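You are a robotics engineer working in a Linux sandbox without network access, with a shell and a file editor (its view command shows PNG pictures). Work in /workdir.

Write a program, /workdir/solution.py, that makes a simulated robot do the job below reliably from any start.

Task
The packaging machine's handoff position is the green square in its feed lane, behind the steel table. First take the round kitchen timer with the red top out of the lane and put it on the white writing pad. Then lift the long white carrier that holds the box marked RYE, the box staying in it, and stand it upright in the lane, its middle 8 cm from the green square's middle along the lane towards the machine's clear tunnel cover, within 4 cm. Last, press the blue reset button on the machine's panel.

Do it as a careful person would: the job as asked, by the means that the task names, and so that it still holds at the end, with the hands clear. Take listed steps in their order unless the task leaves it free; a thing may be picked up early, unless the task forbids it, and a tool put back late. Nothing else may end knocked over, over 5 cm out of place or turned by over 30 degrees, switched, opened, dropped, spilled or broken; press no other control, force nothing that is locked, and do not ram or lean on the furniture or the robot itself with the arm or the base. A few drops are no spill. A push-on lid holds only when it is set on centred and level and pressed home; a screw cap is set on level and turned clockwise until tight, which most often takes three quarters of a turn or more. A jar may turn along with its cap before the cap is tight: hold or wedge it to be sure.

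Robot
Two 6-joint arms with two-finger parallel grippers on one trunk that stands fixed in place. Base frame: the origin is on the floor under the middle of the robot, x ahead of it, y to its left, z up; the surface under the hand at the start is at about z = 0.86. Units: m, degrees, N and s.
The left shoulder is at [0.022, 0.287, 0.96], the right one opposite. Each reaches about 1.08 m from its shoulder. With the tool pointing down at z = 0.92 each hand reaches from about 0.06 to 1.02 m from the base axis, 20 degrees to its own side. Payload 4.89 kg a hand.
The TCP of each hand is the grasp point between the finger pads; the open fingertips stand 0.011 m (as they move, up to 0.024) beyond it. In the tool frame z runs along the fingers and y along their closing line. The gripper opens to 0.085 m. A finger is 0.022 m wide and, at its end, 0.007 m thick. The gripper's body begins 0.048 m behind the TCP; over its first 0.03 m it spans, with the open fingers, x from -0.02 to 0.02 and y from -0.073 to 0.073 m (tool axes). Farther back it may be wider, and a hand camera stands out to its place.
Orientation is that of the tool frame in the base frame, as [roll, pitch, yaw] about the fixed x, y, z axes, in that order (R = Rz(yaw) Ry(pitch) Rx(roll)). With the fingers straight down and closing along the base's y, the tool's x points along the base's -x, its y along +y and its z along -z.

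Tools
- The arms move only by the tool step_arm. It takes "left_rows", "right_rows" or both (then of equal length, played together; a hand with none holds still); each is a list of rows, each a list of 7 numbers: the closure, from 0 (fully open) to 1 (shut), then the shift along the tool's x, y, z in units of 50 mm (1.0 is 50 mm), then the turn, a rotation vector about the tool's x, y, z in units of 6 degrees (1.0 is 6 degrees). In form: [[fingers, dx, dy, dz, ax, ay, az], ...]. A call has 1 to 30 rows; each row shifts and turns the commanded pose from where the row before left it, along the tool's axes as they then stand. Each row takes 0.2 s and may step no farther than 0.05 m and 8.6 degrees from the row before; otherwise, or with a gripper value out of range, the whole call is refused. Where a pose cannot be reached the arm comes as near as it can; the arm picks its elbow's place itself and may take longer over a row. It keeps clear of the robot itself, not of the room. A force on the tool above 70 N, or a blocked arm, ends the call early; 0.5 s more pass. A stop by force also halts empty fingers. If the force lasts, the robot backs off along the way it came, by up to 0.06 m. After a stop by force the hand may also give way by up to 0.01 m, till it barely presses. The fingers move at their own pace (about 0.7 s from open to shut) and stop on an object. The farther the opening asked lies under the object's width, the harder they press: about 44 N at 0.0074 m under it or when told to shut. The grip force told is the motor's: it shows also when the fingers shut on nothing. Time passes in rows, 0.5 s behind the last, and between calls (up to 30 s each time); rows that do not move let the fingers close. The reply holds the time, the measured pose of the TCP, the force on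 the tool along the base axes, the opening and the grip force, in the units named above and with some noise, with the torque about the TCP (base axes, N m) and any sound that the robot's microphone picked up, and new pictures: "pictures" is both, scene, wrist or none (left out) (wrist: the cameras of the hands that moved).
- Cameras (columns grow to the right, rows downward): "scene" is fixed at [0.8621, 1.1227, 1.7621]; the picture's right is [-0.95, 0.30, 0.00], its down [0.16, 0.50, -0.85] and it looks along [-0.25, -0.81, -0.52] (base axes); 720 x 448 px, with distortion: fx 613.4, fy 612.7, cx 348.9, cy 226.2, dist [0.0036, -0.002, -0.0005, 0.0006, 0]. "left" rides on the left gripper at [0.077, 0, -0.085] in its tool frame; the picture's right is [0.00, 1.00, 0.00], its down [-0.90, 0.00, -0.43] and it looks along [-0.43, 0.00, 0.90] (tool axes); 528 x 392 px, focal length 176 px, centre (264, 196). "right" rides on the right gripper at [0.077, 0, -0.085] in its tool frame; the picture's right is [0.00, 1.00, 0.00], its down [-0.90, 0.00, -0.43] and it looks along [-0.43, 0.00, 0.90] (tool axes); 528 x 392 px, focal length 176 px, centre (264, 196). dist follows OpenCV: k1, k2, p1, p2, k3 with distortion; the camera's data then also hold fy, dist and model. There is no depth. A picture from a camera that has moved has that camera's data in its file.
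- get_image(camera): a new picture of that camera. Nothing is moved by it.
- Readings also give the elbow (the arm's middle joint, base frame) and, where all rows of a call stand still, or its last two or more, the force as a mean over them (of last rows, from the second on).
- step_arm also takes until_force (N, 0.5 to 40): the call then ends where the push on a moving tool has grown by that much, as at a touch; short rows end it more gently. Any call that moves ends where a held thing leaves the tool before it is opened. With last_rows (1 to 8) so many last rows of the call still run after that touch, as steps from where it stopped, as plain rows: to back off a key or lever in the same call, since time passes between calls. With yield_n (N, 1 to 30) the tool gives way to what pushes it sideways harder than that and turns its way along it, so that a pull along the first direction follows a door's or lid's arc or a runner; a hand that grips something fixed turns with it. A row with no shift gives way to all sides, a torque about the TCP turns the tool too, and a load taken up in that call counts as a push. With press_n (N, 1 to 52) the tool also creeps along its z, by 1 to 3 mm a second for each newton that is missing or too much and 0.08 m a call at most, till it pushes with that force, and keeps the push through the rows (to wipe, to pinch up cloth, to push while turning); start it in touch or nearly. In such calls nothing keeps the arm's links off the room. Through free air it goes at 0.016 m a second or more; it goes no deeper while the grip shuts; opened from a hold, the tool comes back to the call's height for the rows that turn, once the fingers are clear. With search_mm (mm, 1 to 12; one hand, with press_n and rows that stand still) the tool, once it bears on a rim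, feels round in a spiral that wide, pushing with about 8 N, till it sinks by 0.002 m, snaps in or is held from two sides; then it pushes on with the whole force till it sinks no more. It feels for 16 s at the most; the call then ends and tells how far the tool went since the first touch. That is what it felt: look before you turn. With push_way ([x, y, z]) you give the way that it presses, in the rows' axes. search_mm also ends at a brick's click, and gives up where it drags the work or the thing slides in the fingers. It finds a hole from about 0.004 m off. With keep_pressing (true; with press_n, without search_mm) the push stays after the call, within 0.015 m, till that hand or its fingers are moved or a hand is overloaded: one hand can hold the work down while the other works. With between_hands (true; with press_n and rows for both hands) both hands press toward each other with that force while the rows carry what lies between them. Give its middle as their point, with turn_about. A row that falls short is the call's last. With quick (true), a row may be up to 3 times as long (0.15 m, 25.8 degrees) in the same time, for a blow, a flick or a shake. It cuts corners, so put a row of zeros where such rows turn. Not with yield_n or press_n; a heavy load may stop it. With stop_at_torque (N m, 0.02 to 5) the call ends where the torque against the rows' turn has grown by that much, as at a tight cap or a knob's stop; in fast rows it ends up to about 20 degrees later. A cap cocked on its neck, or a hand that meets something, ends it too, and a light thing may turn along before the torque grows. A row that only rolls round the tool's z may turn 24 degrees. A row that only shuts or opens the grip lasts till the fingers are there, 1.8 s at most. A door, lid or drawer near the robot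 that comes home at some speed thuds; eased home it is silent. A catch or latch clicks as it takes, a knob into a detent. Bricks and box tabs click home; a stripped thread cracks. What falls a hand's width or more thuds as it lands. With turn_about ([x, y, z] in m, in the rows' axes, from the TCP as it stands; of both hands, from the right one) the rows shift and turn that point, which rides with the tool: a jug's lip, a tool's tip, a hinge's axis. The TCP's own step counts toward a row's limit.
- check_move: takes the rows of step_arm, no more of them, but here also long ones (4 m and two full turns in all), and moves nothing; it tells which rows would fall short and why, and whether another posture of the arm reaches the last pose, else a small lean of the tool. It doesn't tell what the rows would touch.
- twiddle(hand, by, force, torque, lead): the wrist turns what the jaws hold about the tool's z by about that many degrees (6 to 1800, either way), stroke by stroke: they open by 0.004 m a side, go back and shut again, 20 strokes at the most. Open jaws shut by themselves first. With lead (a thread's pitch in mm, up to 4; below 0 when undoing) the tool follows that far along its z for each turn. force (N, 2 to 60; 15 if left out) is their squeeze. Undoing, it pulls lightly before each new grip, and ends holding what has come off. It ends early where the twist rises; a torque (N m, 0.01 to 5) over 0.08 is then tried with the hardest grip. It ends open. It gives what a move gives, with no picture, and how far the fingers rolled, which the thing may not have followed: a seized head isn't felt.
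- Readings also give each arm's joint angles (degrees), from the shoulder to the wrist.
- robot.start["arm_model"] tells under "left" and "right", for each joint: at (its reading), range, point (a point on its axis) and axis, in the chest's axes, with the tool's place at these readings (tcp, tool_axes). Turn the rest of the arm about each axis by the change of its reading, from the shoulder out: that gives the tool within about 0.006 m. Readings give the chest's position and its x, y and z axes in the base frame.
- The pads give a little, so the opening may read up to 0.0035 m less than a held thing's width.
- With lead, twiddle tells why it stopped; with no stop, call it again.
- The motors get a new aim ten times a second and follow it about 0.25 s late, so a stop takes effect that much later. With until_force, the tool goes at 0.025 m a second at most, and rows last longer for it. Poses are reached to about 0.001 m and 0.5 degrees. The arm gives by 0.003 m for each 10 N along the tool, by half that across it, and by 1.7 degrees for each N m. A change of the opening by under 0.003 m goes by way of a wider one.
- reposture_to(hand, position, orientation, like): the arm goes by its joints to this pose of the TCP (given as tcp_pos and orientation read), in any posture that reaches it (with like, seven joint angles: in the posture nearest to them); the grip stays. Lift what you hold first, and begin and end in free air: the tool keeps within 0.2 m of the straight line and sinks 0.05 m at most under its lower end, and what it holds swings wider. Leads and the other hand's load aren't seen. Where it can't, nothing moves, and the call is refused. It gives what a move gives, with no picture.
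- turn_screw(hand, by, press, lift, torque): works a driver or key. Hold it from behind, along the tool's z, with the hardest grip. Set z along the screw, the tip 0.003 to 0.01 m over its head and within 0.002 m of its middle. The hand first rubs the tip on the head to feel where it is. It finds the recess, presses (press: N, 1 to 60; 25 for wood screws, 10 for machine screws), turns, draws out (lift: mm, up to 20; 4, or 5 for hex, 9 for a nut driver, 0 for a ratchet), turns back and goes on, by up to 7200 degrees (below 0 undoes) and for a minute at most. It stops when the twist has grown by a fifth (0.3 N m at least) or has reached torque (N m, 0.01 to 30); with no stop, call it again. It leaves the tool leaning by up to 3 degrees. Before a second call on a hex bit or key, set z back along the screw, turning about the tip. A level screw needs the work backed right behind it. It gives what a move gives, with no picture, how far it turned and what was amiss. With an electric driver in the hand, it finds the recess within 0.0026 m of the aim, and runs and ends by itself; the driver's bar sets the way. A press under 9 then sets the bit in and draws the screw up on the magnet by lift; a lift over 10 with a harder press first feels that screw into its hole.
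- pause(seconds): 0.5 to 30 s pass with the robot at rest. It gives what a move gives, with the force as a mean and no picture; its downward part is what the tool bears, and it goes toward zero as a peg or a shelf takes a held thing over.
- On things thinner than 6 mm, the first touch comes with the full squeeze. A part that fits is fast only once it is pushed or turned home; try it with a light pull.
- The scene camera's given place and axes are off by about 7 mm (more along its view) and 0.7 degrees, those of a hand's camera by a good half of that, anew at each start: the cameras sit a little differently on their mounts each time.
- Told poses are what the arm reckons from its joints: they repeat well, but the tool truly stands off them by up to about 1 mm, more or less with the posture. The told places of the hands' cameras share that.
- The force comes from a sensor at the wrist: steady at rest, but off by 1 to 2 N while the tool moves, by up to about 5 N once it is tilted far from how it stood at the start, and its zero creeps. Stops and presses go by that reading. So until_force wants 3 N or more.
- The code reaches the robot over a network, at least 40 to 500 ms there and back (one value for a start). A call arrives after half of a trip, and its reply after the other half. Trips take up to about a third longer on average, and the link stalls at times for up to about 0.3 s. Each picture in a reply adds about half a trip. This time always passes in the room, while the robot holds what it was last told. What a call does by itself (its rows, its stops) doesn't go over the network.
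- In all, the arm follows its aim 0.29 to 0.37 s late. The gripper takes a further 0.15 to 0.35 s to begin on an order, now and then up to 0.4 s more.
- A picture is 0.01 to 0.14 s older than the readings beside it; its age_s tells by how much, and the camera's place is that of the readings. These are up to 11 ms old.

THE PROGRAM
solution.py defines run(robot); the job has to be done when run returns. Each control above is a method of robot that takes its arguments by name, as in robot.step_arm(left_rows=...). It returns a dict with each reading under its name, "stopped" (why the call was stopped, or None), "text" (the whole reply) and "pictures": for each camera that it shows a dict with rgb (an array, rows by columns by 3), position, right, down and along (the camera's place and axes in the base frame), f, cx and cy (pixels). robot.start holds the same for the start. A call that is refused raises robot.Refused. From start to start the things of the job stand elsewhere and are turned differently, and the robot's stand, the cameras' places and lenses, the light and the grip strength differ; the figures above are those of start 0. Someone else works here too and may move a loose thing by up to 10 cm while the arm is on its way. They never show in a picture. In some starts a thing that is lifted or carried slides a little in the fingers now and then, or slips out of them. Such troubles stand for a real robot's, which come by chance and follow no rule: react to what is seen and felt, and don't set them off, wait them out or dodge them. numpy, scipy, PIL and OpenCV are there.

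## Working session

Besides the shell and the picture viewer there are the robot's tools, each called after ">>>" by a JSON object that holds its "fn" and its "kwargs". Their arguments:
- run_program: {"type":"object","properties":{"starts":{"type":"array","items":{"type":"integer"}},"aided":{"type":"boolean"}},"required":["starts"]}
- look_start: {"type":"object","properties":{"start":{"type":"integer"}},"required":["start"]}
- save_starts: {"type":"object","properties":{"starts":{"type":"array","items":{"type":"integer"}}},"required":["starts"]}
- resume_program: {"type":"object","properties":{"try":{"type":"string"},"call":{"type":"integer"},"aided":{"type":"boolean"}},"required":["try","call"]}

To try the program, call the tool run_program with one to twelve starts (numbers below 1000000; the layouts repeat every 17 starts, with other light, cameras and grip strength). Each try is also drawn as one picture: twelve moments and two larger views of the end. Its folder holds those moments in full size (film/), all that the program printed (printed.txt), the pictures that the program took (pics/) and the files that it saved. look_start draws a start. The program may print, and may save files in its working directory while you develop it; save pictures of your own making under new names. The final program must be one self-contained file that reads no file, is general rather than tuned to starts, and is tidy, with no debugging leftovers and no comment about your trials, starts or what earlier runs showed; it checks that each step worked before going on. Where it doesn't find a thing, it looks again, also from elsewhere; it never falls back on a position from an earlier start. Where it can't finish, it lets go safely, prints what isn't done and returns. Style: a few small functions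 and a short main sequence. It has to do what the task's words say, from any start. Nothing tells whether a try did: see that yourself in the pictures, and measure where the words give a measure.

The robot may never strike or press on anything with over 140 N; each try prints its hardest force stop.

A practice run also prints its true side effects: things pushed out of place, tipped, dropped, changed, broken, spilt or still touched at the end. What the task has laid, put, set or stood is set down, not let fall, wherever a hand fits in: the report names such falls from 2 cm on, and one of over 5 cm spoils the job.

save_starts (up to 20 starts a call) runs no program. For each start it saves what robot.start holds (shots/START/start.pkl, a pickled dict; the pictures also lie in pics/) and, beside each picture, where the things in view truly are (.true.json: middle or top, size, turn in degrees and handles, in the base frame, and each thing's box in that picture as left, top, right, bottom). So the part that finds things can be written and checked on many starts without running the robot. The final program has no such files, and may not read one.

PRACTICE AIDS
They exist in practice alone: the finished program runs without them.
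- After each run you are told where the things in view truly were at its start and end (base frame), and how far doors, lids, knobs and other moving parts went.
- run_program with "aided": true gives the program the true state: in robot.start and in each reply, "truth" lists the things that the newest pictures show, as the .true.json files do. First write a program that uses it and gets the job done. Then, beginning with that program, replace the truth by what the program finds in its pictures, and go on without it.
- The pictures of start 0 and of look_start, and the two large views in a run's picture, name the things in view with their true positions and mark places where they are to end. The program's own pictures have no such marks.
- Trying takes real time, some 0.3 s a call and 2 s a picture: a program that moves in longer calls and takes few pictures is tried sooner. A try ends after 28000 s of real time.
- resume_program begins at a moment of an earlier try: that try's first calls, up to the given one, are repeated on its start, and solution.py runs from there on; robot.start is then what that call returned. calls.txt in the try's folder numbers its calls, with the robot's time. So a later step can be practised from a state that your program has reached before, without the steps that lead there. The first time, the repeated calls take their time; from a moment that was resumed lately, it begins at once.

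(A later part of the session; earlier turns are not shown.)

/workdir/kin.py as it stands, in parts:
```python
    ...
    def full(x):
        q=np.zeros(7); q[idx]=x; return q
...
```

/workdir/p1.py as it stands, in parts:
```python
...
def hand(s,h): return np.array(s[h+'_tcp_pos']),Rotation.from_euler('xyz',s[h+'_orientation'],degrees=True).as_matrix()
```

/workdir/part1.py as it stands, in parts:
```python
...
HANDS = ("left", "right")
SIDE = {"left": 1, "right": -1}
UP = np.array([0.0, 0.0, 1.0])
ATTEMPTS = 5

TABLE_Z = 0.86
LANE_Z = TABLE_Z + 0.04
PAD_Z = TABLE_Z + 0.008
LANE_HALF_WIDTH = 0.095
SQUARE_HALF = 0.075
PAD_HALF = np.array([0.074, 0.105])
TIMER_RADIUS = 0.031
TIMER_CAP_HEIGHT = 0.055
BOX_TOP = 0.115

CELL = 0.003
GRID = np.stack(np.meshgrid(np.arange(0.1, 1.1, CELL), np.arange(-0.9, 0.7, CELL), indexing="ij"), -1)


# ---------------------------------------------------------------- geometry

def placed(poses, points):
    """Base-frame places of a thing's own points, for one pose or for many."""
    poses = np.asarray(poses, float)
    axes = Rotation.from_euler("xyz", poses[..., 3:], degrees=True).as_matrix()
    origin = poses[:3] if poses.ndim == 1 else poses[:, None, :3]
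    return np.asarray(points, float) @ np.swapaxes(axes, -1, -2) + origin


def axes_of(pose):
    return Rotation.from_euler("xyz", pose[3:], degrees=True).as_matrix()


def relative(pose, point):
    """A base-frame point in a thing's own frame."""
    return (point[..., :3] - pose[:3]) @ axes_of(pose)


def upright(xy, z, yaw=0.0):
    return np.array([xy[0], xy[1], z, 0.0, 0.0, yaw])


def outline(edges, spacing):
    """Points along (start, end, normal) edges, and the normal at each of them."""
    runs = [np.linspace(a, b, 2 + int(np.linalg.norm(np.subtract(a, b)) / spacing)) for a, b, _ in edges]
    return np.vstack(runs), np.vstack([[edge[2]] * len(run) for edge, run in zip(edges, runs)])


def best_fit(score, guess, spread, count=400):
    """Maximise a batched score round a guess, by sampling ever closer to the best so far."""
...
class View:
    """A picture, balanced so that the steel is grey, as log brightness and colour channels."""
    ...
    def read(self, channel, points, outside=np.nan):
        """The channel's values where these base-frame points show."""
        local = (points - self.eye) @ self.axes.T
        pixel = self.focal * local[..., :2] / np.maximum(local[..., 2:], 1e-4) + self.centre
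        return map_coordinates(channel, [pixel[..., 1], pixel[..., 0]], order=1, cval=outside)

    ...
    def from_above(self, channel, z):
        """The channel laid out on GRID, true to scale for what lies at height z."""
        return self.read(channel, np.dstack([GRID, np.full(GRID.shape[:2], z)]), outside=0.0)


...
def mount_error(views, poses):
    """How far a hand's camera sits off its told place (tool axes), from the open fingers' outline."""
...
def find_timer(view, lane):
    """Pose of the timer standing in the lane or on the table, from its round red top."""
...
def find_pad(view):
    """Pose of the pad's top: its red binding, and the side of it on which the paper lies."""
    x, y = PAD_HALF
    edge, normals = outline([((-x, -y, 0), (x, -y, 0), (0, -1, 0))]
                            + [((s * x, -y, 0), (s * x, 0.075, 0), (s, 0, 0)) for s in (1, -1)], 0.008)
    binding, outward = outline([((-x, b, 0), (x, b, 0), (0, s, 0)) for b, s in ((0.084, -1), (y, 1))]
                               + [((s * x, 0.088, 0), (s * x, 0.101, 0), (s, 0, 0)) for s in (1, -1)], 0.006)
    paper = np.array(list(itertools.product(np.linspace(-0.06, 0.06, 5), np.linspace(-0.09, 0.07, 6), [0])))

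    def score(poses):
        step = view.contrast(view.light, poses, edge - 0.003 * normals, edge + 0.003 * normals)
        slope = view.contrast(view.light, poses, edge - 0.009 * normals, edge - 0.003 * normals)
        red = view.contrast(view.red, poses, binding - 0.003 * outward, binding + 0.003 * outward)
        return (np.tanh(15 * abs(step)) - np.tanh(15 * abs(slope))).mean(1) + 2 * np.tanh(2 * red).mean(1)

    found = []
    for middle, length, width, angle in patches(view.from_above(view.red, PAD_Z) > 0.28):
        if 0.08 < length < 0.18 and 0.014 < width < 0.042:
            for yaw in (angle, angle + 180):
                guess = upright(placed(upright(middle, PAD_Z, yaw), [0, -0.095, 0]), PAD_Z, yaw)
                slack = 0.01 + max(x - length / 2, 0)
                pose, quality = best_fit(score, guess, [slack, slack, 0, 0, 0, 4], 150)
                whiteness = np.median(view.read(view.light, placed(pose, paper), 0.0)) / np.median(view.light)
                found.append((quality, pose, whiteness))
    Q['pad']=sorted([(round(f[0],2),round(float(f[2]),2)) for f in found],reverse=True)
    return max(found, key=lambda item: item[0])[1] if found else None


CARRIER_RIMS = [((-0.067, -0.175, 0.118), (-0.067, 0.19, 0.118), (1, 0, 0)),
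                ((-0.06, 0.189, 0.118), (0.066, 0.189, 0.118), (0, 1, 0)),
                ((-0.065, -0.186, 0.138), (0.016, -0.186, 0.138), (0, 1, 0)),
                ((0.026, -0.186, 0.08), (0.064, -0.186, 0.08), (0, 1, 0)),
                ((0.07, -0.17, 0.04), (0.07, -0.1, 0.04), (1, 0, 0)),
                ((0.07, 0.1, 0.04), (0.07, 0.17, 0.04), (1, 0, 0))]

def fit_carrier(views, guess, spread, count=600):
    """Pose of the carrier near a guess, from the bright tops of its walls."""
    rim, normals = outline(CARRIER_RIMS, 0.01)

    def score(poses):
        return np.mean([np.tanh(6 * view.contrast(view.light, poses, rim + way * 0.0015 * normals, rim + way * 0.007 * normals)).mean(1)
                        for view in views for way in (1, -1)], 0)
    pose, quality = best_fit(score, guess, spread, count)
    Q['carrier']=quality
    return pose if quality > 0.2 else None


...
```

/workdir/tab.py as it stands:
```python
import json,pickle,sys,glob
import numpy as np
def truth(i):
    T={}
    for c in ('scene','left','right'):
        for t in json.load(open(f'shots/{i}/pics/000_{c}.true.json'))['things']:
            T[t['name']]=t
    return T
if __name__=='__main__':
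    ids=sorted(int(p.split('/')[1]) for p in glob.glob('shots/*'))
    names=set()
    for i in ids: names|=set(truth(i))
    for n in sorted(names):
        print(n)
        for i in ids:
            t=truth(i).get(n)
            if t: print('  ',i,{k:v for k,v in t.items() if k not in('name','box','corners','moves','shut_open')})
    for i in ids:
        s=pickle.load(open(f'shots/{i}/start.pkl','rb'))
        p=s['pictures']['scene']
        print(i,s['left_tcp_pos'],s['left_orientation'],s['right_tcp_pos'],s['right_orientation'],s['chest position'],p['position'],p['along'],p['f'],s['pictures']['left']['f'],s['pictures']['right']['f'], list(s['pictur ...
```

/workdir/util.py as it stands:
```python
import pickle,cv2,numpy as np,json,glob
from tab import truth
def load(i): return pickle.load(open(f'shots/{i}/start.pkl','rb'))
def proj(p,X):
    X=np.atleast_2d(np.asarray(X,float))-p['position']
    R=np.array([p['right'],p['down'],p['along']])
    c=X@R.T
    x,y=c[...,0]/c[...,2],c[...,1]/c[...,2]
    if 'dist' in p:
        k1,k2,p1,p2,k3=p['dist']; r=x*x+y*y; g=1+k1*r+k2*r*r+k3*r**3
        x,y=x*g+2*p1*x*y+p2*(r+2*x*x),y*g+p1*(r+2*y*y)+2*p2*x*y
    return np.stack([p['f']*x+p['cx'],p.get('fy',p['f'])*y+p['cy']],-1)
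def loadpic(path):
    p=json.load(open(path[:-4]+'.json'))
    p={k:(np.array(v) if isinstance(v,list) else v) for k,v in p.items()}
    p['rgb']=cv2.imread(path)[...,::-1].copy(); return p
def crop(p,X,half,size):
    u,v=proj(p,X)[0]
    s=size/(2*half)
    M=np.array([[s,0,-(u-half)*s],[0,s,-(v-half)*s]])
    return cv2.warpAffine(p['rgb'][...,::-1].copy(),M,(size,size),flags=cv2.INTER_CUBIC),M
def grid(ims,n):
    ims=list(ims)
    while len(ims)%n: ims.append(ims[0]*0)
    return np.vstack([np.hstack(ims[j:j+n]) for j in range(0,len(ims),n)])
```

```bash
cd /workdir; cat > t4.py <<'E'
from part1 import *
from util import *
from p1 import hand
np.set_printoptions(precision=2,suppress=True,linewidth=200)
R_=pickle.load(open('v/r.pkl','rb'))
for h in ('left','right','scene'):
    L=[(round(float(q['pad'][0][0]),2),round(float(q['pad'][0][0]-q['pad'][1][0]),2),q['pad'][0][1],i) for i,e,q in R_[('pad',h)] if e is not None]
    print(h,sorted(L)[:5],sorted(L,key=lambda l:l[1])[:6],sorted(L,key=lambda l:l[2])[:3])
    for k,kk in (('lane','lane'),('carrier','carrier'),('carrier','rye')):
        print('   ',kk,np.sort([q[kk] for i,e,q in R_[(k,h)] if kk in q])[::4])
views=[]
for d in glob.glob('runs/00[234]_start*'):
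    i=int(d.split('start')[1]); s=load(i); c=truth(i)['walled loaf carrier']['centre']
    for h in HANDS:
        P=hand(s,h); v0=View(s['pictures'][h]); sh=v0.axes@P[1]@mount_error([v0],[P])
        fs=sorted(glob.glob(f'{d}/pics/*_left.png'))
        nums=['001','002'] if '002_' in d else [fs[2].split('/')[-1][:3]]
        for n in ['000']+nums:
            v=View(loadpic(f'{d}/pics/{n}_{h}.png')); v.eye=v.eye+v.axes.T@sh; views.append((v,upright(c,.86)))
for i in range(17,40):
    s=load(i); c=truth(i)['walled loaf carrier']['centre']
    for h in HANDS:
        P=hand(s,h); v=View(s['pictures'][h]); v.eye=v.eye+P[1]@mount_error([v],[P]); views.append((v,upright(c,.86)))
for e in CARRIER_RIMS:
    rim,nm=outline([e],.01)
    def score(X):
        tot=0
        for v,p in views:
            for way in (1,-1):
                q=p[:3]+rim+X[:,None,:1]*nm+X[:,None,1:2]*UP+way*X[:,None,2:3]*nm
                tot=tot+np.tanh(6*np.nan_to_num(v.read(v.light,q-way*.0015*nm)-v.read(v.light,q+way*.0015*nm))).mean(1)
        return tot/len(views)/2
    b,sc=best_fit(score,[0,0,.004],[.01,.02,.002],200); print(e,b*1000,sc)
E
python3 t4.py
```

```text
left [(0.84, 0.02, 1.25, 27), (1.55, 0.54, 2.86, 6), (1.59, 0.45, 2.27, 51), (1.64, 0.6, 2.05, 42), (1.65, 0.68, 3.01, 49)] [(0.84, 0.02, 1.25, 27), (1.71, 0.3, 2.77, 1), (1.59, 0.45, 2.27, 51), (2.02, 0.46, 2.44, 41), (2.02, 0.46, 2.28, 46), (1.8, 0.5, 2.98, 18)] [(0.84, 0.02, 1.25, 27), (1.96, 0.6, 2.02, 38), (1.64, 0.6, 2.05, 42)]
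    lane [0.03 0.04 0.06 0.06 0.07 0.08 0.08 0.09 0.1  0.11 0.13 0.14 0.15 0.16 0.29]
    carrier [0.06 0.07 0.08 0.08 0.09 0.09 0.09 0.1  0.11 0.33 0.42 0.44 0.51 0.57]
    rye [0.02 0.16 0.18 0.19 0.2  0.21 0.22 0.23 0.24 0.24 0.25 0.25 0.26 0.27 0.3 ]
right [(1.15, 0.15, 1.04, 50), (1.53, 0.6, 1.76, 18), (1.63, 0.4, 1.63, 26), (1.65, 0.03, 1.09, 48), (1.68, 0.69, 1.79, 27)] [(1.65, 0.03, 1.09, 48), (1.75, 0.15, 1.86, 3), (1.15, 0.15, 1.04, 50), (1.92, 0.22, 1.67, 31), (1.93, 0.32, 1.59, 12), (1.63, 0.4, 1.63, 26)] [(1.15, 0.15, 1.04, 50), (1.65, 0.03, 1.09, 48), (1.96, 0.74, 1.56, 33)]
    lane [0.05 0.16 0.18 0.21 0.23 0.25 0.25 0.27 0.29 0.3  0.31 0.33 0.35 0.38 0.42]
    carrier [0.41 0.54 0.55 0.58 0.59 0.6  0.61 0.61 0.63 0.63 0.65 0.67 0.68 0.71]
    rye [0.   0.11 0.13 0.14 0.15 0.16 0.17 0.17 0.19 0.19 0.2  0.21 0.22 0.23 0.27]
scene [(0.9, 0.33, 1.88, 31), (1.07, 0.0, 0.52, 54), (1.17, 0.32, 2.14, 48), (1.44, 0.23, 1.92, 38), (1.55, 0.48, 2.11, 30)] [(1.07, 0.0, 0.52, 54), (1.68, 0.21, 1.97, 10), (1.44, 0.23, 1.92, 38), (1.64, 0.31, 1.84, 40), (1.17, 0.32, 2.14, 48), (0.9, 0.33, 1.88, 31)] [(1.07, 0.0, 0.52, 54), (2.07, 0.47, 1.62, 23), (2.11, 0.55, 1.63, 32)]
    lane [0.16 0.33 0.41 0.44 0.46 0.48 0.51 0.56 0.58 0.6  0.62 0.65 0.67 0.68 0.77]
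    carrier [0.31 0.46 0.49 0.53 0.55 0.56 0.58 0.61 0.64 0.65 0.67 0.68 0.69 0.72 0.75]
    rye [0.14 0.18 0.2  0.2  0.21 0.21 0.22 0.22 0.22 0.23 0.23 0.24 0.25 0.25 0.27]
((-0.067, -0.175, 0.118), (-0.067, 0.19, 0.118), (1, 0, 0)) [ 1.9  -0.73  2.8 ] 0.5438262
((-0.06, 0.189, 0.118), (0.066, 0.189, 0.118), (0, 1, 0)) [0.17 1.28 3.94] 0.525816
((-0.065, -0.186, 0.138), (0.016, -0.186, 0.138), (0, 1, 0)) [ 1.03 -0.84  3.79] 0.3744309
((0.026, -0.186, 0.08), (0.064, -0.186, 0.08), (0, 1, 0)) [1.38 6.24 4.83] 0.3051581
((0.07, -0.17, 0.04), (0.07, -0.1, 0.04), (1, 0, 0)) [  0.61 -10.32   3.51] 0.29510668
((0.07, 0.1, 0.04), (0.07, 0.17, 0.04), (1, 0, 0)) [  1.56 -10.81   3.93] 0.27891436
```

```bash
cd /workdir; python3 - <<'E'
s=open('part1.py').read()
a=s.index('CARRIER_RIMS = ['); b=s.index('def fit_carrier')
s=s[:a]+s[b:]
s=s.replace('''BOX_TOP = 0.115
''','''BOX_TOP = 0.115
CARRIER_HALF = np.array([0.073, 0.194])
CARRIER_GOAL = np.array([-0.003, 0.08, 0.0])

# Tops of the carrier's walls in its own frame: start, end, normal.
CARRIER_RIMS = [((-0.065, -0.175, 0.118), (-0.065, 0.19, 0.118), (1, 0, 0)),
                ((-0.06, 0.189, 0.119), (0.066, 0.189, 0.119), (0, 1, 0)),
                ((-0.064, -0.185, 0.138), (0.016, -0.185, 0.138), (0, 1, 0)),
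                ((0.026, -0.185, 0.086), (0.064, -0.185, 0.086), (0, 1, 0)),
                ((0.07, -0.17, 0.03), (0.07, -0.1, 0.03), (1, 0, 0)),
                ((0.07, 0.1, 0.03), (0.07, 0.17, 0.03), (1, 0, 0))]
# Where each hand pinches its end wall, and how far it leans forward to reach the lane.
CARRIER_GRIPS = {"left": ((-0.004, 0.189, 0.095), 30), "right": ((-0.004, -0.185, 0.108), 15)}
# The machine in the green square's frame, as x range, y range and top: bed, rails, pusher, panel.
MACHINE = [((-0.095, 0.085), (-0.22, 0.55), 0.0),
           ((-0.1, -0.087), (0.16, 0.55), 0.03),
           ((0.085, 0.16), (-0.22, 0.55), 0.045),
           ((-0.078, 0.16), (-0.19, -0.148), 0.09),
           ((0.15, 0.2), (0.09, 0.5), 0.14),
           ((0.15, 0.2), (0.09, 0.5), 0.24)]
BUTTON_PLANE = 0.167
''')
s=s.replace('''                found.append((quality, pose, whiteness))
    Q['pad']=sorted([(round(f[0],2),round(float(f[2]),2)) for f in found],reverse=True)
    return max(found, key=lambda item: item[0])[1] if found else None
''','''                found.append((quality - 0.5 * (whiteness < 0.8), pose))
    found.sort(key=lambda item: -item[0])
    Q['pad']=[round(float(f[0]),2) for f in found]
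    return found[0][1] if found and found[0][0] > max(1.2, found[1][0] + 0.2) else None
''').replace("whiteness = np.median(view.read(view.light, placed(pose, paper), 0.0))","whiteness = np.median(view.read(view.light, placed(pose, paper), 1.0))")
s=s.replace('''Q={}
''','''

def find_button(view, lane):
    """Middle of the blue cap on the machine's panel."""
    along, up = np.meshgrid(np.arange(0.05, 0.5, 0.001), np.arange(0.08, 0.3, 0.001))
    panel = placed(lane, np.dstack([np.full(up.shape, BUTTON_PLANE), along, up]))
    blue = view.read(view.blue, panel, 0.0)
    solid = cv2.blur(blue, (13, 13))
    cell = np.unravel_index(solid.argmax(), solid.shape)
    cap = (blue > solid[cell] / 2) & (np.linalg.norm(panel - panel[cell], axis=2) < 0.02)
    Q['button']=(solid[cell],cap.sum())
    return panel[cap].mean(0) if solid[cell] > 0.25 and 200 < cap.sum() < 800 else None


def slab(pose, x_range, y_range, top):
    """Points that cover the top of a block."""
    xs, ys = (np.linspace(low, high, 2 + int((high - low) / 0.008)) for low, high in (x_range, y_range))
    return placed(pose, list(itertools.product(xs, ys, [top])))


def obstacles(views, lane):
    """Points on top of the machine's parts and of the brown boxes and loaves in these views."""
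    tops = [slab(lane, *part) for part in MACHINE]
    for view in views:
        solid = cv2.morphologyEx(view.brown, cv2.MORPH_CLOSE, np.ones((15, 15)))
        column = np.uint8(view.from_above(solid, TABLE_Z + 0.105) * view.from_above(solid, TABLE_Z + 0.035) > 0.5)
        cells = GRID[::2, ::2][cv2.morphologyEx(column, cv2.MORPH_OPEN, np.ones((9, 9)))[::2, ::2] > 0]
        points = np.c_[cells, np.full(len(cells), TABLE_Z + 0.12)]
        tops.append(points[relative(lane, points)[:, 0] < -LANE_HALF_WIDTH])
    return np.vstack(tops)
Q={}
''')
open('part1.py','w').write(s)
E
cat > part2.py <<'E'


# ---------------------------------------------------------------- moving

class Trouble(Exception):
    """A step cannot be finished."""


def tool(tilt, heading=0.0, roll=0.0):
    """Tool axes for fingers that point down, leant by `tilt` towards `heading`."""
    return Rotation.from_euler("ZYZ", [heading, 180 - tilt, roll], degrees=True).as_matrix()


def within_reach(hand, point):
    """The point, drawn in towards the arm's base as far as a slightly leant tool needs."""
    base = np.array([0.06, 0.42 * SIDE[hand]])
    reach = 0.13 + np.sqrt(0.8 ** 2 - (point[2] - 0.73) ** 2)
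    out = point[:2] - base
    return np.r_[base + out * min(1, reach / np.linalg.norm(out)), point[2]]


class Rig:
    """The two arms and the cameras, worked in base-frame poses."""

    def __init__(self, robot):
        self.robot, self.state = robot, robot.start
        self.closure = dict.fromkeys(HANDS, 0.0)
        self.mount = {hand: mount_error([View(robot.start["pictures"][hand])], [self.pose(hand)]) for hand in HANDS}

    def pose(self, hand):
        axes = Rotation.from_euler("xyz", self.state[hand + "_orientation"], degrees=True).as_matrix()
        return np.array(self.state[hand + "_tcp_pos"]), axes

    def holds(self, hand, thinnest=0.003, thickest=0.075):
        return self.closure[hand] == 1 and thinnest < self.state[hand + "_width"] < thickest

    def look(self, camera):
        picture = self.robot.get_image(camera=camera)["pictures"][camera]
        return View(picture, self.pose(camera)[1] @ self.mount[camera] if camera in HANDS else 0.0)

    def rows(self, hand, goal, count):
        position, axes = self.pose(hand)
        shift, turn = (goal[0] - position) / count, Rotation.from_matrix(axes.T @ goal[1]).as_rotvec() / count
        return [np.r_[self.closure[hand], shift @ axes @ Rotation.from_rotvec(k * turn).as_matrix() / 0.05,
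                      np.degrees(turn) / 6].tolist() for k in range(count)]

    def reaches(self, hand, goal):
        reply = self.robot.check_move(**{hand + "_rows": self.rows(hand, goal, 1)})
        return f"{hand} hand would fall short" not in reply

    def move(self, goals, step=0.04, **options):
        """Take hands straight to their goals, together. False if something stopped them."""
        count = 1
        for hand, (position, axes) in goals.items():
            turn = np.degrees(Rotation.from_matrix(self.pose(hand)[1].T @ axes).magnitude())
            count = max(count, 1 + int(np.linalg.norm(position - self.pose(hand)[0]) / step), 1 + int(turn / 7))
        rows = {hand + "_rows": self.rows(hand, goal, count) for hand, goal in goals.items()}
        for first in range(0, count, 30):
            self.state = self.robot.step_arm(**{key: rows[key][first:first + 30] for key in rows}, **options)
            if self.state["stopped"]:
                return False
        return True

    def shift(self, hands, by, step=0.03, **options):
        return self.move({hand: (self.pose(hand)[0] + by, self.pose(hand)[1]) for hand in hands}, step, **options)

    def grip(self, hands, opening):
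        self.closure.update(dict.fromkeys(hands, 1 - opening / WIDE_OPEN))
        self.state = self.robot.step_arm(**{hand + "_rows": [[self.closure[hand]] + [0] * 6] * 3 for hand in hands})

    def rise(self, hands):
        """Go straight up to where the hands pass over everything."""
        low = {hand: self.pose(hand) for hand in hands if self.pose(hand)[0][2] < CLEAR_Z - 0.005}
        if low:
            self.move({hand: (np.r_[tcp[:2], CLEAR_Z], axes) for hand, (tcp, axes) in low.items()}, 0.025)

    def park(self, hands):
        self.rise(hands)
        self.closure.update(dict.fromkeys(hands, 0.0))
        self.move({hand: (np.array([0.45, 0.55 * SIDE[hand], 1.22]), tool(0)) for hand in hands})


def seek(rig, hand, name, find, near=None):
    """Find a thing from above where it is expected, else from other places, helped by the scene camera."""
    for attempt, lookout in enumerate(LOOKOUTS):
        if attempt or near is None:
            guesses = (find(rig.look("scene")), near, rig.pose(hand)[0])
            near = next(guess for guess in guesses if guess is not None)
        spot = np.clip(np.r_[near[:2], 0] + lookout, [0.3, -0.65, 0], [0.82, 0.4, 2])
        rig.rise([hand])
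        rig.move({hand: (within_reach(hand, spot), tool(8))})
        found = find(rig.look(hand))
        if found is not None:
            return found
    raise Trouble(f"{name} was not found")


# ---------------------------------------------------------------- the timer

def hand_shape():
    """Points round the open fingers, their knuckles and the hand camera (tool frame)."""
    sections = [(0, 0.011, 0.05, 0.011), (0, 0.011, 0.055, -0.008), (0, 0.011, 0.057, -0.024),
                (0, 0.016, 0.072, -0.038), (0, 0.02, 0.073, -0.06), (0, 0.04, 0.073, -0.085),
                (0.085, 0.025, 0.025, -0.08), (-0.05, 0.022, 0.03, -0.095)]
    return np.array([(x + i * half_x, j * half_y, z) for x, half_x, half_y, z in sections
                     for i in (-1, 0, 1) for j in (-1, -0.5, 0, 0.5, 1)])


def clear_axes(rig, hand, tcp, tops, tilts):
    """Tool axes with which the hand gets down to `tcp` with most room round it."""
    tree, shape = cKDTree(tops[tops[:, 2] > tcp[2] - 0.015]), hand_shape()
    natural = np.degrees(np.arctan2(tcp[1] - 0.29 * SIDE[hand], tcp[0])) / 2
    options = []
    for tilt, turn in itertools.product(tilts, range(-130, 131, 10)):
        axes = tool(tilt, natural + turn)
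        swept = tcp + shape @ axes.T + np.arange(0, 0.1, 0.01)[:, None, None] * UP
        room = tree.query(swept, distance_upper_bound=0.03)[0].min()
        options.append((min(room, 0.02) - 5e-5 * abs(turn) - 2e-4 * abs(tilt - tilts[0]), tilt, axes))
    for _, tilt, axes in sorted(options, key=lambda option: -option[0]):
        if rig.reaches(hand, (tcp, axes)) and rig.reaches(hand, (np.r_[tcp[:2], TIMER_CARRY_Z], axes)):
            Q['room']=(_,tilt)
            return tilt, axes
    raise Trouble("the timer's place is out of reach")


def pick_timer(rig, hand, timer, lane, tops):
    """Grip the timer's body. Gives the tool's lean, or None if the timer is not in the hand."""
    tilt, axes = clear_axes(rig, hand, timer[:3] + TIMER_GRIP * UP, tops, (15, 25, 0))
    rig.move({hand: (np.r_[timer[:2], TIMER_CARRY_Z], axes)})
    seen = find_timer(rig.look(hand), lane)
    if seen is None or np.linalg.norm(seen[:3] - timer[:3]) > 0.012:
        return None
    rig.move({hand: (seen[:3] + 0.095 * UP, axes)}, 0.015)
    if rig.move({hand: (seen[:3] + TIMER_GRIP * UP, axes)}, 0.005, until_force=10):
        rig.grip([hand], 0)
    return tilt if rig.holds(hand, 0.054) else None


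def way_round(carrier, start, end):
    """Corners that lead round the carrier's end, so that the timer stays over the bare table."""
    start, end = relative(carrier, start), relative(carrier, end)
    room = CARRIER_HALF + 0.052
    if not (abs(np.linspace(start, end)[:, :2]) < room - 0.015).all(1).any():
        return []
    across = np.clip([start[0], end[0]], -room[0], room[0])
    return list(placed(carrier, [(x, np.copysign(room[1], end[1]), 0) for x in across]))


def bring_timer(rig, hand, tilt, pad, carrier, tops):
    """Carry the held timer to the pad's middle and set it down by touch. False if it got lost."""
    def carry_to(point, axes, z=TIMER_CARRY_Z):
        return rig.move({hand: (np.r_[point[:2], z], axes)}, 0.025) and rig.holds(hand)

    start, axes = rig.pose(hand)
    if not carry_to(start, axes):
        return False
    axes = tool(tilt, -20 * SIDE[hand])
    for corner in way_round(carrier, start, pad):
        if not carry_to(within_reach(hand, np.r_[corner[:2], TIMER_CARRY_Z]), axes):
            return False
    if not carry_to(pad, axes, CLEAR_Z):
        return False
    for camera in (hand, "scene"):
        seen = find_pad(rig.look(camera))
        if seen is not None:
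            pad = seen
            break
    _, axes = clear_axes(rig, hand, pad[:3] + TIMER_GRIP * UP, tops, (tilt,))
    if not carry_to(pad, axes, PAD_Z + TIMER_GRIP + 0.07):
        return False
    touched = not rig.shift([hand], -0.078 * UP, 0.003, until_force=5)
    return touched and rig.holds(hand)


def move_timer(rig, lane, pad, carrier):
    hand, other = HANDS if lane[1] > 0 else HANDS[::-1]
    rig.park([other])
    near, set_down = lane, False
    for _ in range(ATTEMPTS + 2):
        timer = seek(rig, hand, "the timer", lambda view: find_timer(view, lane), near)
        if set_down:
            pad = seek(rig, hand, "the pad", find_pad, timer)
            if (abs(relative(pad, timer)[:2]) < PAD_HALF - TIMER_RADIUS).all():
                return
        walls = slab(carrier, *zip(-CARRIER_HALF, CARRIER_HALF), 0.13)
        tops = np.vstack([obstacles([rig.look(hand)], lane), walls])
        tilt = pick_timer(rig, hand, timer, lane, tops)
        set_down = tilt is not None and bring_timer(rig, hand, tilt, pad, carrier, tops)
        near = rig.pose(hand)[0]
        let_go(rig, [hand], WIDE_OPEN, resting=set_down)
    raise Trouble("the timer did not get onto the pad")


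# ---------------------------------------------------------------- the carrier

def wall_grips(carrier, above=0.0):
    return {hand: (placed(carrier, point + above * UP), axes_of(carrier) @ tool(tilt))
            for hand, (point, tilt) in CARRIER_GRIPS.items()}


def hover_over_carrier(rig, carrier):
    """Bring a hand over each end wall, and give the carrier's pose once both cameras confirm it."""
    for _ in range(ATTEMPTS):
        rig.closure.update(dict.fromkeys(HANDS, 1 - WALL_OPENING / WIDE_OPEN))
        rig.move(wall_grips(carrier, 0.095))
        views = [rig.look(hand) for hand in HANDS]
        seen = fit_carrier(views, carrier, [0.02, 0.03, 0, 0, 0, 5])
        if seen is None:
            rig.park(["left"])
            seen = seek(rig, "right", "the carrier", find_carrier, carrier)
        elif np.linalg.norm(seen[:3] - carrier[:3]) < 0.008 and abs(seen[5] - carrier[5]) < 2:
            return seen, views
        carrier = seen
    raise Trouble("the carrier could not be made out")


def pick_carrier(rig, carrier):
    rig.move(wall_grips(carrier, 0.07), 0.015)
    if rig.move(wall_grips(carrier), 0.005, until_force=10):
        rig.grip(HANDS, 0)
    return all(rig.holds(hand, thickest=0.013) for hand in HANDS)


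def carry(rig, here, there):
    """Move the held carrier from one pose to another, both hands as one. False if a hand lost it."""
    poses = np.linspace(here, there, 2 + int(abs(there - here)[3:].max() / 6))
    for a, b in zip(poses, poses[1:]):
        goals = {hand: (placed(b, relative(a, rig.pose(hand)[0])), axes_of(b) @ axes_of(a).T @ rig.pose(hand)[1])
                 for hand in HANDS}
        if not (rig.move(goals, 0.02) and all(rig.holds(hand) for hand in HANDS)):
            return False
    return True


def under(carrier, points, margin):
    return (abs(relative(carrier, points)[:, :2]) < CARRIER_HALF + margin).all(1)


def bring_carrier(rig, carrier, lane, tops):
    """Line the held carrier up, take it across just over what is in the way, and lower it by touch."""
    tops = tops[~under(carrier, tops, 0.025) | (tops[:, 2] < LANE_Z + 0.05)]
    across = relative(lane, carrier)[0]
    before_lane = max(across, -LANE_HALF_WIDTH - CARRIER_HALF[0] - 0.03)
    for x in (across, before_lane, CARRIER_GOAL[0]):
        goal = upright(placed(lane, [x, CARRIER_GOAL[1], 0]), carrier[2], lane[5])
        highest = max(tops[under(pose, tops, 0.02), 2].max(initial=TABLE_Z) for pose in np.linspace(carrier, goal, 12))
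        goal[2] = max(goal[2], highest + 0.035)
        for stage in (upright(carrier, goal[2], carrier[5]), goal):
            if abs(stage - carrier).max() > 0.001 and not carry(rig, carrier, stage):
                return False
            carrier = stage
    rig.shift(HANDS, (LANE_Z - carrier[2] - 0.01) * UP, 0.004, until_force=6)
    for hand in HANDS:
        rig.shift([hand], -0.02 * UP, 0.002, until_force=7)
    return all(rig.holds(hand) for hand in HANDS)


def move_carrier(rig, lane, carrier):
    rig.move({"right": wall_grips(carrier, 0.17)["right"]})
    set_down = False
    for _ in range(ATTEMPTS):
        carrier, views = hover_over_carrier(rig, carrier)
        off = abs(relative(lane, carrier) - CARRIER_GOAL)
        if set_down and (off < [0.018, 0.025, 0.008]).all():
            return
        set_down = pick_carrier(rig, carrier) and bring_carrier(rig, carrier, lane, obstacles(views, lane))
        if set_down:
            carrier = upright(placed(lane, CARRIER_GOAL), LANE_Z, lane[5])
        let_go(rig, HANDS, WALL_OPENING, resting=set_down)
    raise Trouble("the carrier did not get to its place in the lane")


# ---------------------------------------------------------------- the button

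def press_reset(rig, lane):
    button = placed(lane, [BUTTON_PLANE, 0.25, 0.14])
    hand, other = HANDS if button[1] > 0 else HANDS[::-1]
    rig.park([other])
    rig.closure[hand] = 0.0
    rig.shift([hand], [-0.03, 0, 0.04])
    inward = axes_of(lane)[:, 0]
    axes = tool(55, lane[5] - 15 * SIDE[hand], 90)
    fingertip = axes @ [0.008 * -SIDE[hand], 0.006, 0.024]

    def aim(back, up=0.0):
        return {hand: (button - fingertip - back * inward + up * UP, axes)}

    for attempt in range(ATTEMPTS):
        rig.closure[hand] = 0.0
        for back, up in ((0.14 + 0.02 * attempt, 0.08), (0.06 + 0.01 * attempt, 0.02 + 0.01 * attempt)):
            rig.move(aim(back, up))
            seen = find_button(rig.look(hand), lane)
            button = button if seen is None else seen
        if seen is None:
            continue
        rig.grip([hand], 0)
        rig.move(aim(0.02), 0.01)
        rig.move(aim(-0.015), 0.0015, until_force=10)
        clicked = "click" in rig.state["text"]
        rig.move(aim(0.05, 0.01), 0.02)
        if clicked:
            rig.move(aim(0.14, 0.1))
            return
    raise Trouble("the blue button was not heard to click")


# ---------------------------------------------------------------- the job

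def let_go(rig, hands, opening, resting=False):
    """Lower what the hands still hold until it rests, open them and lift them clear."""
    holding = [hand for hand in hands if rig.holds(hand)]
    if holding and not resting:
        lowest = min(rig.pose(hand)[0][2] for hand in holding)
        rig.shift(holding, (TABLE_Z + 0.02 - lowest) * UP, 0.005, until_force=8)
    rig.grip(hands, opening)
    rig.rise(hands)


def run(robot):
    rig = Rig(robot)
    to_do = ["timer onto the pad", "carrier into the lane", "reset button"]
    try:
        rig.park(["left"])
        pad = seek(rig, "right", "the pad", find_pad)
        carrier = seek(rig, "right", "the carrier", find_carrier)
        lane = seek(rig, "right", "the green square", find_lane)
        move_timer(rig, lane, pad, carrier)
        to_do.pop(0)
        move_carrier(rig, lane, carrier)
        to_do.pop(0)
        press_reset(rig, lane)
        to_do.pop(0)
    except (Trouble, robot.Refused) as trouble:
        print(f"Stopped: {trouble}. Not done: {', '.join(to_do)}.")
        let_go(rig, HANDS, WIDE_OPEN)
    rig.park(HANDS)
E
python3 - <<'E'
s=open('/workdir/part1.py').read()
s=s.replace('''ATTEMPTS = 5
''','''ATTEMPTS = 5
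WIDE_OPEN = 0.085
WALL_OPENING = 0.04
CLEAR_Z = 1.08
TIMER_CARRY_Z = 1.035
TIMER_GRIP = 0.021
LOOKOUTS = [(-0.04, 0, 1.16), (0.03, 0.06, 1.22), (-0.12, -0.08, 1.2), (0, 0, 1.32), (0, -0.25, 1.28), (0, 0.25, 1.28), (0.25, 0, 1.25), (-0.25, 0, 1.28)]
''')
open('/workdir/part1.py','w').write(s)
E
cat > debug.py <<'E'


# ---- development logging
_run = run
def run(robot):
    import traceback
    np.set_printoptions(precision=4, suppress=True, linewidth=250)
    log = open('log.txt', 'w'); T = {}; n = [0]
    def say(*a): print(*a, file=log, flush=True)
    def truth(r):
        for t in r.get('truth', []):
            k = t['name']
            if k not in ('dial',) and 'centre' in t and k in T and (np.abs(np.subtract(t['centre'], T[k]['centre'])).max() > 0.0015):
                say('         TRUE', k, t['centre'], t.get('yaw'), t.get('tilt'))
            T[k] = t
    truth(robot.start)
    class R:
        start = robot.start; Refused = robot.Refused
        def __getattr__(s, name):
            def call(**kw):
                r = getattr(robot, name)(**kw); n[0] += 1
                if name in ('step_arm', 'pause'):
                    for h in HANDS:
                        if h + '_rows' in kw or name == 'pause':
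                            say(n[0], r['t'], h[0], r[h + '_tcp_pos'], np.round(r[h + '_orientation']).astype(int), 'F', r[h + '_wrist_force'], 'M', r[h + '_moment'], 'w', r[h + '_width'], r[h + '_gripper_force'])
                    for l in r['text'].split('\n'):
                        if not l.startswith(('t:', 'left_', 'right_', 'chest', 'left joints', 'right joints')): say('     !', l[:110])
                elif name == 'check_move':
                    if 'fall short' in r['text']: say(n[0], 'check', r['text'][:130])
                else: say(n[0], name, kw)
                truth(r)
                return r
            return call
    def wrap(name, tn):
        f = globals()[name]
        def g(*a, **k):
            Q.clear(); p = f(*a, **k); t = T.get(tn); e = ''
            if t and p is not None:
                c = t['handles'][0] if 'handles' in t else t.get('centre', t.get('top'))
                e = 'ERR %s' % ((p[:3] - c)[:3 if len(p) == 3 else 2] * 1000).round(1)
            say('   ', name, p if tn else '', {k: np.round(np.array(v, float), 3).tolist() for k, v in Q.items()}, e); return p
        globals()[name] = g
    for a in (('find_lane', 'packaging machine handoff position'), ('find_timer', 'kitchen timer'), ('find_pad', 'writing pad'), ('fit_carrier', 'walled loaf carrier'), ('find_button', 'packaging machine reset button'), ('clear_axes', None)): wrap(*a)
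    _run(R())
E
cat > mk.sh <<'E'
cat part1.py part2.py debug.py > solution.py
E
sh mk.sh; python3 -c "
from solution import *
for h in HANDS:
    R=tool(55,-15*SIDE[h],90); print(h,min([np.array([x,y,0.024]) for x in(-.008,.008) for y in (-.006,.006)],key=lambda v:-(R@v)[0]))"
```

```text
left [0.008 0.006 0.024]
right [-0.008  0.006  0.024]
```

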